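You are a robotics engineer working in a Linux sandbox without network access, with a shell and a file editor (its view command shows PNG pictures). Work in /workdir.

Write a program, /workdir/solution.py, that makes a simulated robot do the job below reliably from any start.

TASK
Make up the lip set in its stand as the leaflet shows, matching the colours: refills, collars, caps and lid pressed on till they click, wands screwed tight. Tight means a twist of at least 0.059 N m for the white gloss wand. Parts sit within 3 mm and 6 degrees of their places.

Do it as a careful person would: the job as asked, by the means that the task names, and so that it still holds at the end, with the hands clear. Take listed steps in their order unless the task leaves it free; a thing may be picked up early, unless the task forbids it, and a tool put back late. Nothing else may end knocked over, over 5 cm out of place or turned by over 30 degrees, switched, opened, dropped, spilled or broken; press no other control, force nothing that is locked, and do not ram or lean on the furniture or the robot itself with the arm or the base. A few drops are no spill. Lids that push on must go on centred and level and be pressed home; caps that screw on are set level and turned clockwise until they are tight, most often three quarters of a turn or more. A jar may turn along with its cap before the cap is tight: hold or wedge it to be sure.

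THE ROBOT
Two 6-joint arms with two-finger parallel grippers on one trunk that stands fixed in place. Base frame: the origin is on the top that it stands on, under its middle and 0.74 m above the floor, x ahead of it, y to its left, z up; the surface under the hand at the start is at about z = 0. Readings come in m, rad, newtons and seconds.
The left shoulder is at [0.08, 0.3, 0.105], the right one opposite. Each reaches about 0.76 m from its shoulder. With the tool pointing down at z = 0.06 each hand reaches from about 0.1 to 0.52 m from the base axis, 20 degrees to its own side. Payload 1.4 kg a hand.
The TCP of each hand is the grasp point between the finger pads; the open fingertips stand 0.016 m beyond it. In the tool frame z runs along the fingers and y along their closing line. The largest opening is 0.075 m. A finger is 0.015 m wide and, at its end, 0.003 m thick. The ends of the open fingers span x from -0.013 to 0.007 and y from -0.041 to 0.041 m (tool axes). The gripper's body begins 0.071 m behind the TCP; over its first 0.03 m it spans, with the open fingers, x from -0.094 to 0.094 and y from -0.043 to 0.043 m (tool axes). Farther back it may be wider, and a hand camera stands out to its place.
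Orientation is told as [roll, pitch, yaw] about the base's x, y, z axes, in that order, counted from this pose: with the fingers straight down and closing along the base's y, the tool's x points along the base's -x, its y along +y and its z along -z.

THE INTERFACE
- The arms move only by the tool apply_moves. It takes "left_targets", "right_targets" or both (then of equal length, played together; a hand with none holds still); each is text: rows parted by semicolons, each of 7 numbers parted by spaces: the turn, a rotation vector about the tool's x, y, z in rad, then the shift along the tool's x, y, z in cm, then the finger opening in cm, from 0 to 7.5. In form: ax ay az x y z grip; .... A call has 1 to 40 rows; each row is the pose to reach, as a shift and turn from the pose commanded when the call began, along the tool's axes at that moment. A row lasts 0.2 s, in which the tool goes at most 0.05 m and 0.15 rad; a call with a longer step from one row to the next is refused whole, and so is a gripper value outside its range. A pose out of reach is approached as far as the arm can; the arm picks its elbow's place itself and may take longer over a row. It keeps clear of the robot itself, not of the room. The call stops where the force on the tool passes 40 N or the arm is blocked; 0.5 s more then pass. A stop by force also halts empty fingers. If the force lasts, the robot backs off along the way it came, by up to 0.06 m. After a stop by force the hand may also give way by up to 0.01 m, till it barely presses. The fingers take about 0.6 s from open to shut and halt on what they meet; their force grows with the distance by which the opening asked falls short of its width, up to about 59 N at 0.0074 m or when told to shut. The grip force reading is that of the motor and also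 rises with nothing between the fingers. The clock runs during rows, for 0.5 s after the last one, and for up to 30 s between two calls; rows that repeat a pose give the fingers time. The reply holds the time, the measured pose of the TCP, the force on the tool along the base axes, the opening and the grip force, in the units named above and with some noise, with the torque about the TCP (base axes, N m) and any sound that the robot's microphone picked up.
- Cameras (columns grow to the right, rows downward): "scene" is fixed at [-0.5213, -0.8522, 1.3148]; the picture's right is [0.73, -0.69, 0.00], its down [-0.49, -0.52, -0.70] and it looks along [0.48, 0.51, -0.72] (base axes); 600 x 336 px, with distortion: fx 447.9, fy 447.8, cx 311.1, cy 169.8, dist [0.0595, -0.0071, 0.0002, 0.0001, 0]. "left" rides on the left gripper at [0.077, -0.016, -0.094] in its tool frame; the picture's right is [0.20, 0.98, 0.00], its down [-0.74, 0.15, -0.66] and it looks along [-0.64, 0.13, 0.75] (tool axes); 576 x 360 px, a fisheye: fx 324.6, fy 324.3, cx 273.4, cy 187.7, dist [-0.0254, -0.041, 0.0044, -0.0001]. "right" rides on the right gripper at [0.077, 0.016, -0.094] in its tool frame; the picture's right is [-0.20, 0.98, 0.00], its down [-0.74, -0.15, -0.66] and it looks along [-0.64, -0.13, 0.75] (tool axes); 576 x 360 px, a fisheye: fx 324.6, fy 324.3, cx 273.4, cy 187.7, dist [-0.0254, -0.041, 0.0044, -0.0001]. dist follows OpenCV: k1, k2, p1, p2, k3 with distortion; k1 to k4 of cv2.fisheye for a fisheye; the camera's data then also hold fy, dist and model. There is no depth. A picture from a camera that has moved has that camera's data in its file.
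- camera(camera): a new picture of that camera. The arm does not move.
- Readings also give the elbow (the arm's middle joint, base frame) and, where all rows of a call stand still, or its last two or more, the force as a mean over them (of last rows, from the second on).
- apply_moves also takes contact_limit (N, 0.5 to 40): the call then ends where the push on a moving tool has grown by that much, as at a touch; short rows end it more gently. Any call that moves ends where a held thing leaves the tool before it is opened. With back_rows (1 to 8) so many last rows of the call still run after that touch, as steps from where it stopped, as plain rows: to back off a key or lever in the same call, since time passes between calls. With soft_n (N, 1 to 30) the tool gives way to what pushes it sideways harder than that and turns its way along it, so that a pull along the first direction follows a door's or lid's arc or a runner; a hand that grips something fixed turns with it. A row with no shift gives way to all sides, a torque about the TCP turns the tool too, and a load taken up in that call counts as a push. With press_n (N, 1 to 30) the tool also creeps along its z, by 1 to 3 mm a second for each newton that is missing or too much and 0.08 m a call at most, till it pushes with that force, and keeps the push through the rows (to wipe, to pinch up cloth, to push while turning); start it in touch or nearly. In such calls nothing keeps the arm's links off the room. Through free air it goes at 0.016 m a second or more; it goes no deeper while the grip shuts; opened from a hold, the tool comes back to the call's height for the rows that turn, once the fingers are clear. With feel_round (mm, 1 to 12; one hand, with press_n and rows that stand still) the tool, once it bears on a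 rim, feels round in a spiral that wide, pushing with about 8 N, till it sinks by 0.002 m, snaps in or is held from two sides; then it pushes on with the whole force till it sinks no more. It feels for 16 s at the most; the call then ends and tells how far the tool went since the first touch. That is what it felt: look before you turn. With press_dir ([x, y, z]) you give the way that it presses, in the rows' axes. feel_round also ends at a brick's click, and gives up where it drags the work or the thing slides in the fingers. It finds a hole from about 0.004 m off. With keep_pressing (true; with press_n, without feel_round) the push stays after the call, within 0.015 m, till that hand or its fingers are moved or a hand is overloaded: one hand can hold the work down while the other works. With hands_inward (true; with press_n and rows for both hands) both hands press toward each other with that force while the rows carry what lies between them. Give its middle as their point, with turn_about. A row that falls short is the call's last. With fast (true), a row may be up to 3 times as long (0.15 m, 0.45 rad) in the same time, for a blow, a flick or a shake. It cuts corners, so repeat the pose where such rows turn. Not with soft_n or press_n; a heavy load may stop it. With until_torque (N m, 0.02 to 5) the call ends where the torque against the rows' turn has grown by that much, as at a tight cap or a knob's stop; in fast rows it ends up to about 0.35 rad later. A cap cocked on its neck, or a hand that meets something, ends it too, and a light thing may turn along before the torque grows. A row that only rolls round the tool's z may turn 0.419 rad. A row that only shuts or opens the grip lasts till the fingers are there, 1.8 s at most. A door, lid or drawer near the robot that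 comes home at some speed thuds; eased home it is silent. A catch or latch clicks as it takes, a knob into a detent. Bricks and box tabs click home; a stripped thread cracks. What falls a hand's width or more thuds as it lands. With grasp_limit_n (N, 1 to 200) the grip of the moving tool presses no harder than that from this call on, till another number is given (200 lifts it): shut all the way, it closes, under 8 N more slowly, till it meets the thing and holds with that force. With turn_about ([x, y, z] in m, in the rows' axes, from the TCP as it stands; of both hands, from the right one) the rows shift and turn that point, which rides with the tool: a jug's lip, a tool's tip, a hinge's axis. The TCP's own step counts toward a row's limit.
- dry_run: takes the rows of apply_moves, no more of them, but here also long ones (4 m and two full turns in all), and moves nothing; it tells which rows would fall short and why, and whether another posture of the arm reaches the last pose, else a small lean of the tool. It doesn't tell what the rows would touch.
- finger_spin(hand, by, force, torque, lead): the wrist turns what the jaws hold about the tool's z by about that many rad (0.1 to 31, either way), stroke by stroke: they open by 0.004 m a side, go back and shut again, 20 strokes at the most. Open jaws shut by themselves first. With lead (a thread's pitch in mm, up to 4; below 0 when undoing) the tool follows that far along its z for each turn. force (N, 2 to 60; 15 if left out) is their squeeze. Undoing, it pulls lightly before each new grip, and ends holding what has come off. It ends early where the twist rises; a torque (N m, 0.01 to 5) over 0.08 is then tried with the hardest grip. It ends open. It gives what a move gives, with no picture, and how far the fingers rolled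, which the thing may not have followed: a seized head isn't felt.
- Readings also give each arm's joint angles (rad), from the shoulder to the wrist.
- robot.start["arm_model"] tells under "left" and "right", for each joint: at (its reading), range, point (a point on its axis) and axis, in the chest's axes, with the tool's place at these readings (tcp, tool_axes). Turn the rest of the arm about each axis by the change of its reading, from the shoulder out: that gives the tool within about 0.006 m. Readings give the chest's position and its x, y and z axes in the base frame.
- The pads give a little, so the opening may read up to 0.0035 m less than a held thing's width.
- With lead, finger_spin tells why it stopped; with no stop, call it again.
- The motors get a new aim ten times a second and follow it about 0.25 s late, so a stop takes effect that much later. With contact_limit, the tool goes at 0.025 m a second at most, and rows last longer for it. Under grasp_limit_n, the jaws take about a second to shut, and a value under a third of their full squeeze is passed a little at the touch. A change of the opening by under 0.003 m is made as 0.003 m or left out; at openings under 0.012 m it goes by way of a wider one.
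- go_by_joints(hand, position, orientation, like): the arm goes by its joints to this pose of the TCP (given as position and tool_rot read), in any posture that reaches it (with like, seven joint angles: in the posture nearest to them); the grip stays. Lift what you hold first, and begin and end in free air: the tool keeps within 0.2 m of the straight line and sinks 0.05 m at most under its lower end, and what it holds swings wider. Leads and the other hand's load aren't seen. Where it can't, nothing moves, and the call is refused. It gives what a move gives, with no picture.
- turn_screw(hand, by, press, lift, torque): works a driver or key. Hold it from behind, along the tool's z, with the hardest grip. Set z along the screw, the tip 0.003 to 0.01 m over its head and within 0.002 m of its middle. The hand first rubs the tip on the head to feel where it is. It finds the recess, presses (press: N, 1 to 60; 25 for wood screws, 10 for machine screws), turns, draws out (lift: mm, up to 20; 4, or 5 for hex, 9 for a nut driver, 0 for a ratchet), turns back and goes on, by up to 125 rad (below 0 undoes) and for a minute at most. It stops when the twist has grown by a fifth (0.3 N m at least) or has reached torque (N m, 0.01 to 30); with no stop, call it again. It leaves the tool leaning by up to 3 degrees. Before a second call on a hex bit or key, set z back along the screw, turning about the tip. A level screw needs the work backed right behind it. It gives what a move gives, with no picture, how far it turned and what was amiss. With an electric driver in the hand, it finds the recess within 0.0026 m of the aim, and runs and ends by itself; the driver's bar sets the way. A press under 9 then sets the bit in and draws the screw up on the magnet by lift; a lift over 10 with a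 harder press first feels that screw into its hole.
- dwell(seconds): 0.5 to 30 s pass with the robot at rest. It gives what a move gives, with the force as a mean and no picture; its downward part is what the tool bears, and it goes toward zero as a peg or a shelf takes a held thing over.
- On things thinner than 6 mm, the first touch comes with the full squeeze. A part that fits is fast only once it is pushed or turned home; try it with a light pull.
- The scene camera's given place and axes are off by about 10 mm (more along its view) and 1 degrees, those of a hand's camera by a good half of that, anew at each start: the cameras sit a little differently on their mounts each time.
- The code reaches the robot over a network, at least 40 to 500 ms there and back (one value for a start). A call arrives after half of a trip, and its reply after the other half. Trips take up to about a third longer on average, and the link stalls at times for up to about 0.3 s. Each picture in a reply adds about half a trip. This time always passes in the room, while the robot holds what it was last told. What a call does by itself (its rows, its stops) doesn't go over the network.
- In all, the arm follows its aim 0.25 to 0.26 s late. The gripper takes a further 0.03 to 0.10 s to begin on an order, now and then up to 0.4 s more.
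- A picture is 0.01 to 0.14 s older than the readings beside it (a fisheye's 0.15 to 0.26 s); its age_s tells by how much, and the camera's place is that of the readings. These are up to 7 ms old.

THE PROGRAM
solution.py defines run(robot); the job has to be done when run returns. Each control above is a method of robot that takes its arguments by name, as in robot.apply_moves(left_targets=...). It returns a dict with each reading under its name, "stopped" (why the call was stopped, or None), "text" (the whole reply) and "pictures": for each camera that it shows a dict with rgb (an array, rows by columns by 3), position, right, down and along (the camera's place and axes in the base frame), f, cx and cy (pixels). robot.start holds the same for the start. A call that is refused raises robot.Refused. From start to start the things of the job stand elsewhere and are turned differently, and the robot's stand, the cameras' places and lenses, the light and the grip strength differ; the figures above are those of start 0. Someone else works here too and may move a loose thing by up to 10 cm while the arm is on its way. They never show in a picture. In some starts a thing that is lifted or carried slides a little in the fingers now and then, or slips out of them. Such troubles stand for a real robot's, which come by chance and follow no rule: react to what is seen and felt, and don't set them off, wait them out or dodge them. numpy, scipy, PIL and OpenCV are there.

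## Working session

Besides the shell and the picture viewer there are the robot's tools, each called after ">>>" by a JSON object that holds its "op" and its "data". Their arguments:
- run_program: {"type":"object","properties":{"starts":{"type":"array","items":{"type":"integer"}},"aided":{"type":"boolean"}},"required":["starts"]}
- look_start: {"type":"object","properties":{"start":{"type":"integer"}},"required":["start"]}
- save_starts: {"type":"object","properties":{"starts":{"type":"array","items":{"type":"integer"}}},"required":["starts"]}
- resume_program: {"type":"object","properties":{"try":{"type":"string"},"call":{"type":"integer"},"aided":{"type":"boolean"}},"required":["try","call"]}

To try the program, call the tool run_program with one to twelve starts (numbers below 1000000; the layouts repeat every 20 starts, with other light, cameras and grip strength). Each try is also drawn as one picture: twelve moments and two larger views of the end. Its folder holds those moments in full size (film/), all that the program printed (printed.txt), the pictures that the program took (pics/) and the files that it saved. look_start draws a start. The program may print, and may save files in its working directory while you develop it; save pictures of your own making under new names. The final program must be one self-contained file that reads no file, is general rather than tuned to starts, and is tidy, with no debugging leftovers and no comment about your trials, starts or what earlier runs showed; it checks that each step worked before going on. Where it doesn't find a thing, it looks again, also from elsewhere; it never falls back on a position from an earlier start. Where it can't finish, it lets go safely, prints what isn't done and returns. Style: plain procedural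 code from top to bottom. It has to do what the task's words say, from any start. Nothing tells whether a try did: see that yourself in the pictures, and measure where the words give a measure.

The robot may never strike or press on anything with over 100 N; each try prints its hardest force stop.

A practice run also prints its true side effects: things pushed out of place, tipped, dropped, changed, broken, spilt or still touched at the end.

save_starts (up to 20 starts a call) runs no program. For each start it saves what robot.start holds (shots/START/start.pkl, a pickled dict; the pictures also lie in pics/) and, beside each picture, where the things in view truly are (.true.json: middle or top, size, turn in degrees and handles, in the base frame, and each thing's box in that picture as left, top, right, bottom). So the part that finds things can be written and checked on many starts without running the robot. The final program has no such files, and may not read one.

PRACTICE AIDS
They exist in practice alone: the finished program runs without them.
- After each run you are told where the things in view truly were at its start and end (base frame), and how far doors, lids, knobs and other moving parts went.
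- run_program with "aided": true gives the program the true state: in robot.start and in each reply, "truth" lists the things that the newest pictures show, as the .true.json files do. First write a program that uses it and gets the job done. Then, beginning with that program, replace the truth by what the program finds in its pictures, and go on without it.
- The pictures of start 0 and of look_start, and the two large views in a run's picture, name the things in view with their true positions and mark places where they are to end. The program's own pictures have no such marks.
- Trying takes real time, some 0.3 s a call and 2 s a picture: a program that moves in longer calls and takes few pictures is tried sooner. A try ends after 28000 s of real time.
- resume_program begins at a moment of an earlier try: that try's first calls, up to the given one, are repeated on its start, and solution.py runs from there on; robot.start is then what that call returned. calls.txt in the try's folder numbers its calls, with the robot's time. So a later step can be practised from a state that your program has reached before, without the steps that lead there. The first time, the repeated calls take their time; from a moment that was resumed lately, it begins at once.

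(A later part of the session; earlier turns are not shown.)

View /workdir/v/ends.png

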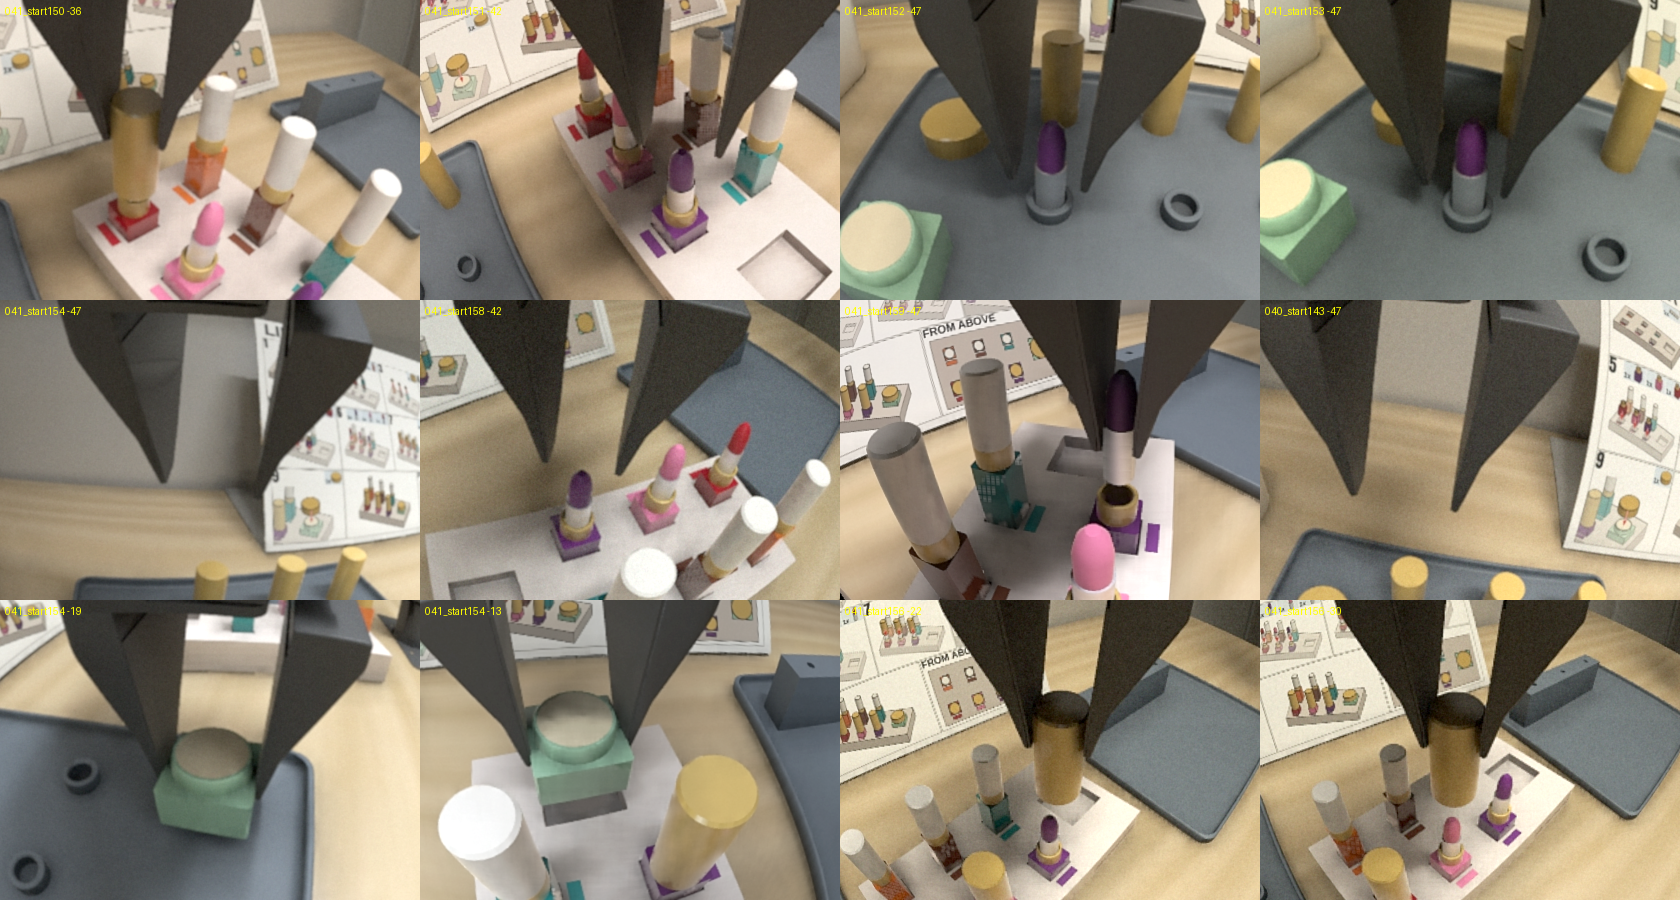

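```bash
cd /workdir; python ends3.py runs/041_start152:42 runs/041_start152:44 runs/041_start153:42 runs/041_start153:44 runs/040_start143:44 runs/040_start143:43 runs/040_start143:56 runs/041_start154:49; grep -n "turned in" runs/041_start154/printed.txt
```

```text
1:case at the red pocket: the red case has turned in the fingers
```

View /workdir/v/ends.png

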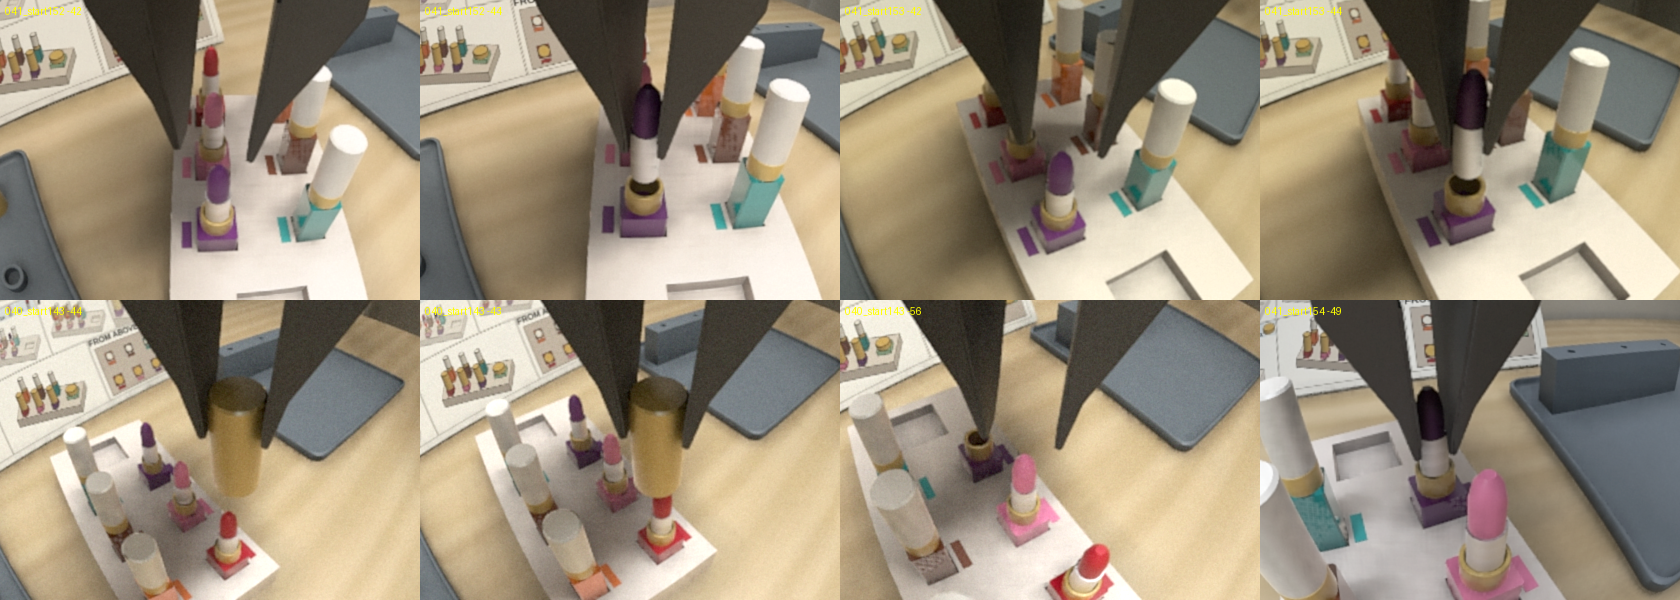

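```bash
cd /workdir; cmp solution.py runs/041_start159/solution.py && cmp solution.py runs/040_start140/solution.py && echo same; grep -n "^import\|^from\|open(\|pickle\|truth\|imwrite\|# dev\|print(" solution.py; grep -n "^ *#" solution.py | grep -v -- "-----" | cut -c1-150; cat runs/04[01]_start*/printed.txt | sort | uniq -c
```

```text
same
7:from itertools import permutations, product
8:from types import SimpleNamespace as Bag
10:import cv2
11:import numpy as np
12:from numpy.linalg import inv, norm
13:from scipy.spatial import ConvexHull
14:from scipy.spatial.transform import Rotation
1782:            print(f'{name}: {trouble}')
1803:    print('Not done: ' + '; '.join(step[0] for step in to_do) if to_do else 'The lip set is made up.')
22:# Each kind is a stack of pieces: form, two half widths (box) or two radii (round), foot, top, colour.
23:# The upper rims are rounded and are given at the height where they show.
40:# The stand's pockets by colour: middle and width; its colour marks: middle.
48:# How a part is gripped: the fingertips' height over its foot, and the opening that the fingers read on it.
51:# How a part goes onto its holder, in the leaflet's order: the height of the holder's mouth, the way from there to
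52:# the seat, the room that its foot needs over the mouth, how far back from the middle and with what lean (rad) it is
53:# set down, the hardest push (N), whether it goes round the mouth or into it, and whether it clicks home.
65:# The length of a wand's thread, and the twist (N m) that counts as tight.
76:# How far the aim has to lead a joint against its friction, going down and going up.
78:# How far the aim may be ahead of the shoulder before the robot takes the arm for blocked and lets up.
81:# The filter's entries for one arm.
563:# A finger's outline (mm): x, distance from its pad's plane, z. First the one on the camera's side.
776:            # All edges of one thing share a small bias in place and size, which their number does not average out.
1046:# Colours as logarithms: red over green, blue over green, and green over the picture's mean.
1050:# The share of a thing's edges that has to show for it to count as found.
1053:# How far from the camera things are sought, and how far from its last place a lost one is sought first.
1055:# Parts that wait in a holder: the height of their foot over the tray, and how much of them it hides.
1057:# Viewpoints, as lookout takes them. The first one shows the stand.
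1288:    # The leaflet stands just behind the row of caps and wands; what seems to be beyond that is printed on it.
1485:# Where to set a part down on the mouth, try after try: so many mm further back and to the side.
1487:# A square part would stick on the first wall that it meets, so it is pushed toward each of the two in turn.
1581:        # The thing stands on the rim, so the depth that seems to show is the camera's error along its line of sight.
     20 The lip set is made up.
      1 case at the pink pocket: the pink case is not where it was
      1 case at the red pocket: the red case has turned in the fingers
      2 collar at the brown pocket: the gold collar is not where it was
      2 collar at the orange pocket: the gold collar is not where it was
      1 pot at the green pocket: the left arm did not get there: stopped in row 5 (left hand): the held thing left the tool; the commanded pose is now the measured one
      1 refill at the purple pocket: the purple refill did not click
      1 wand at the orange pocket: the white wand is stuck on its way
```

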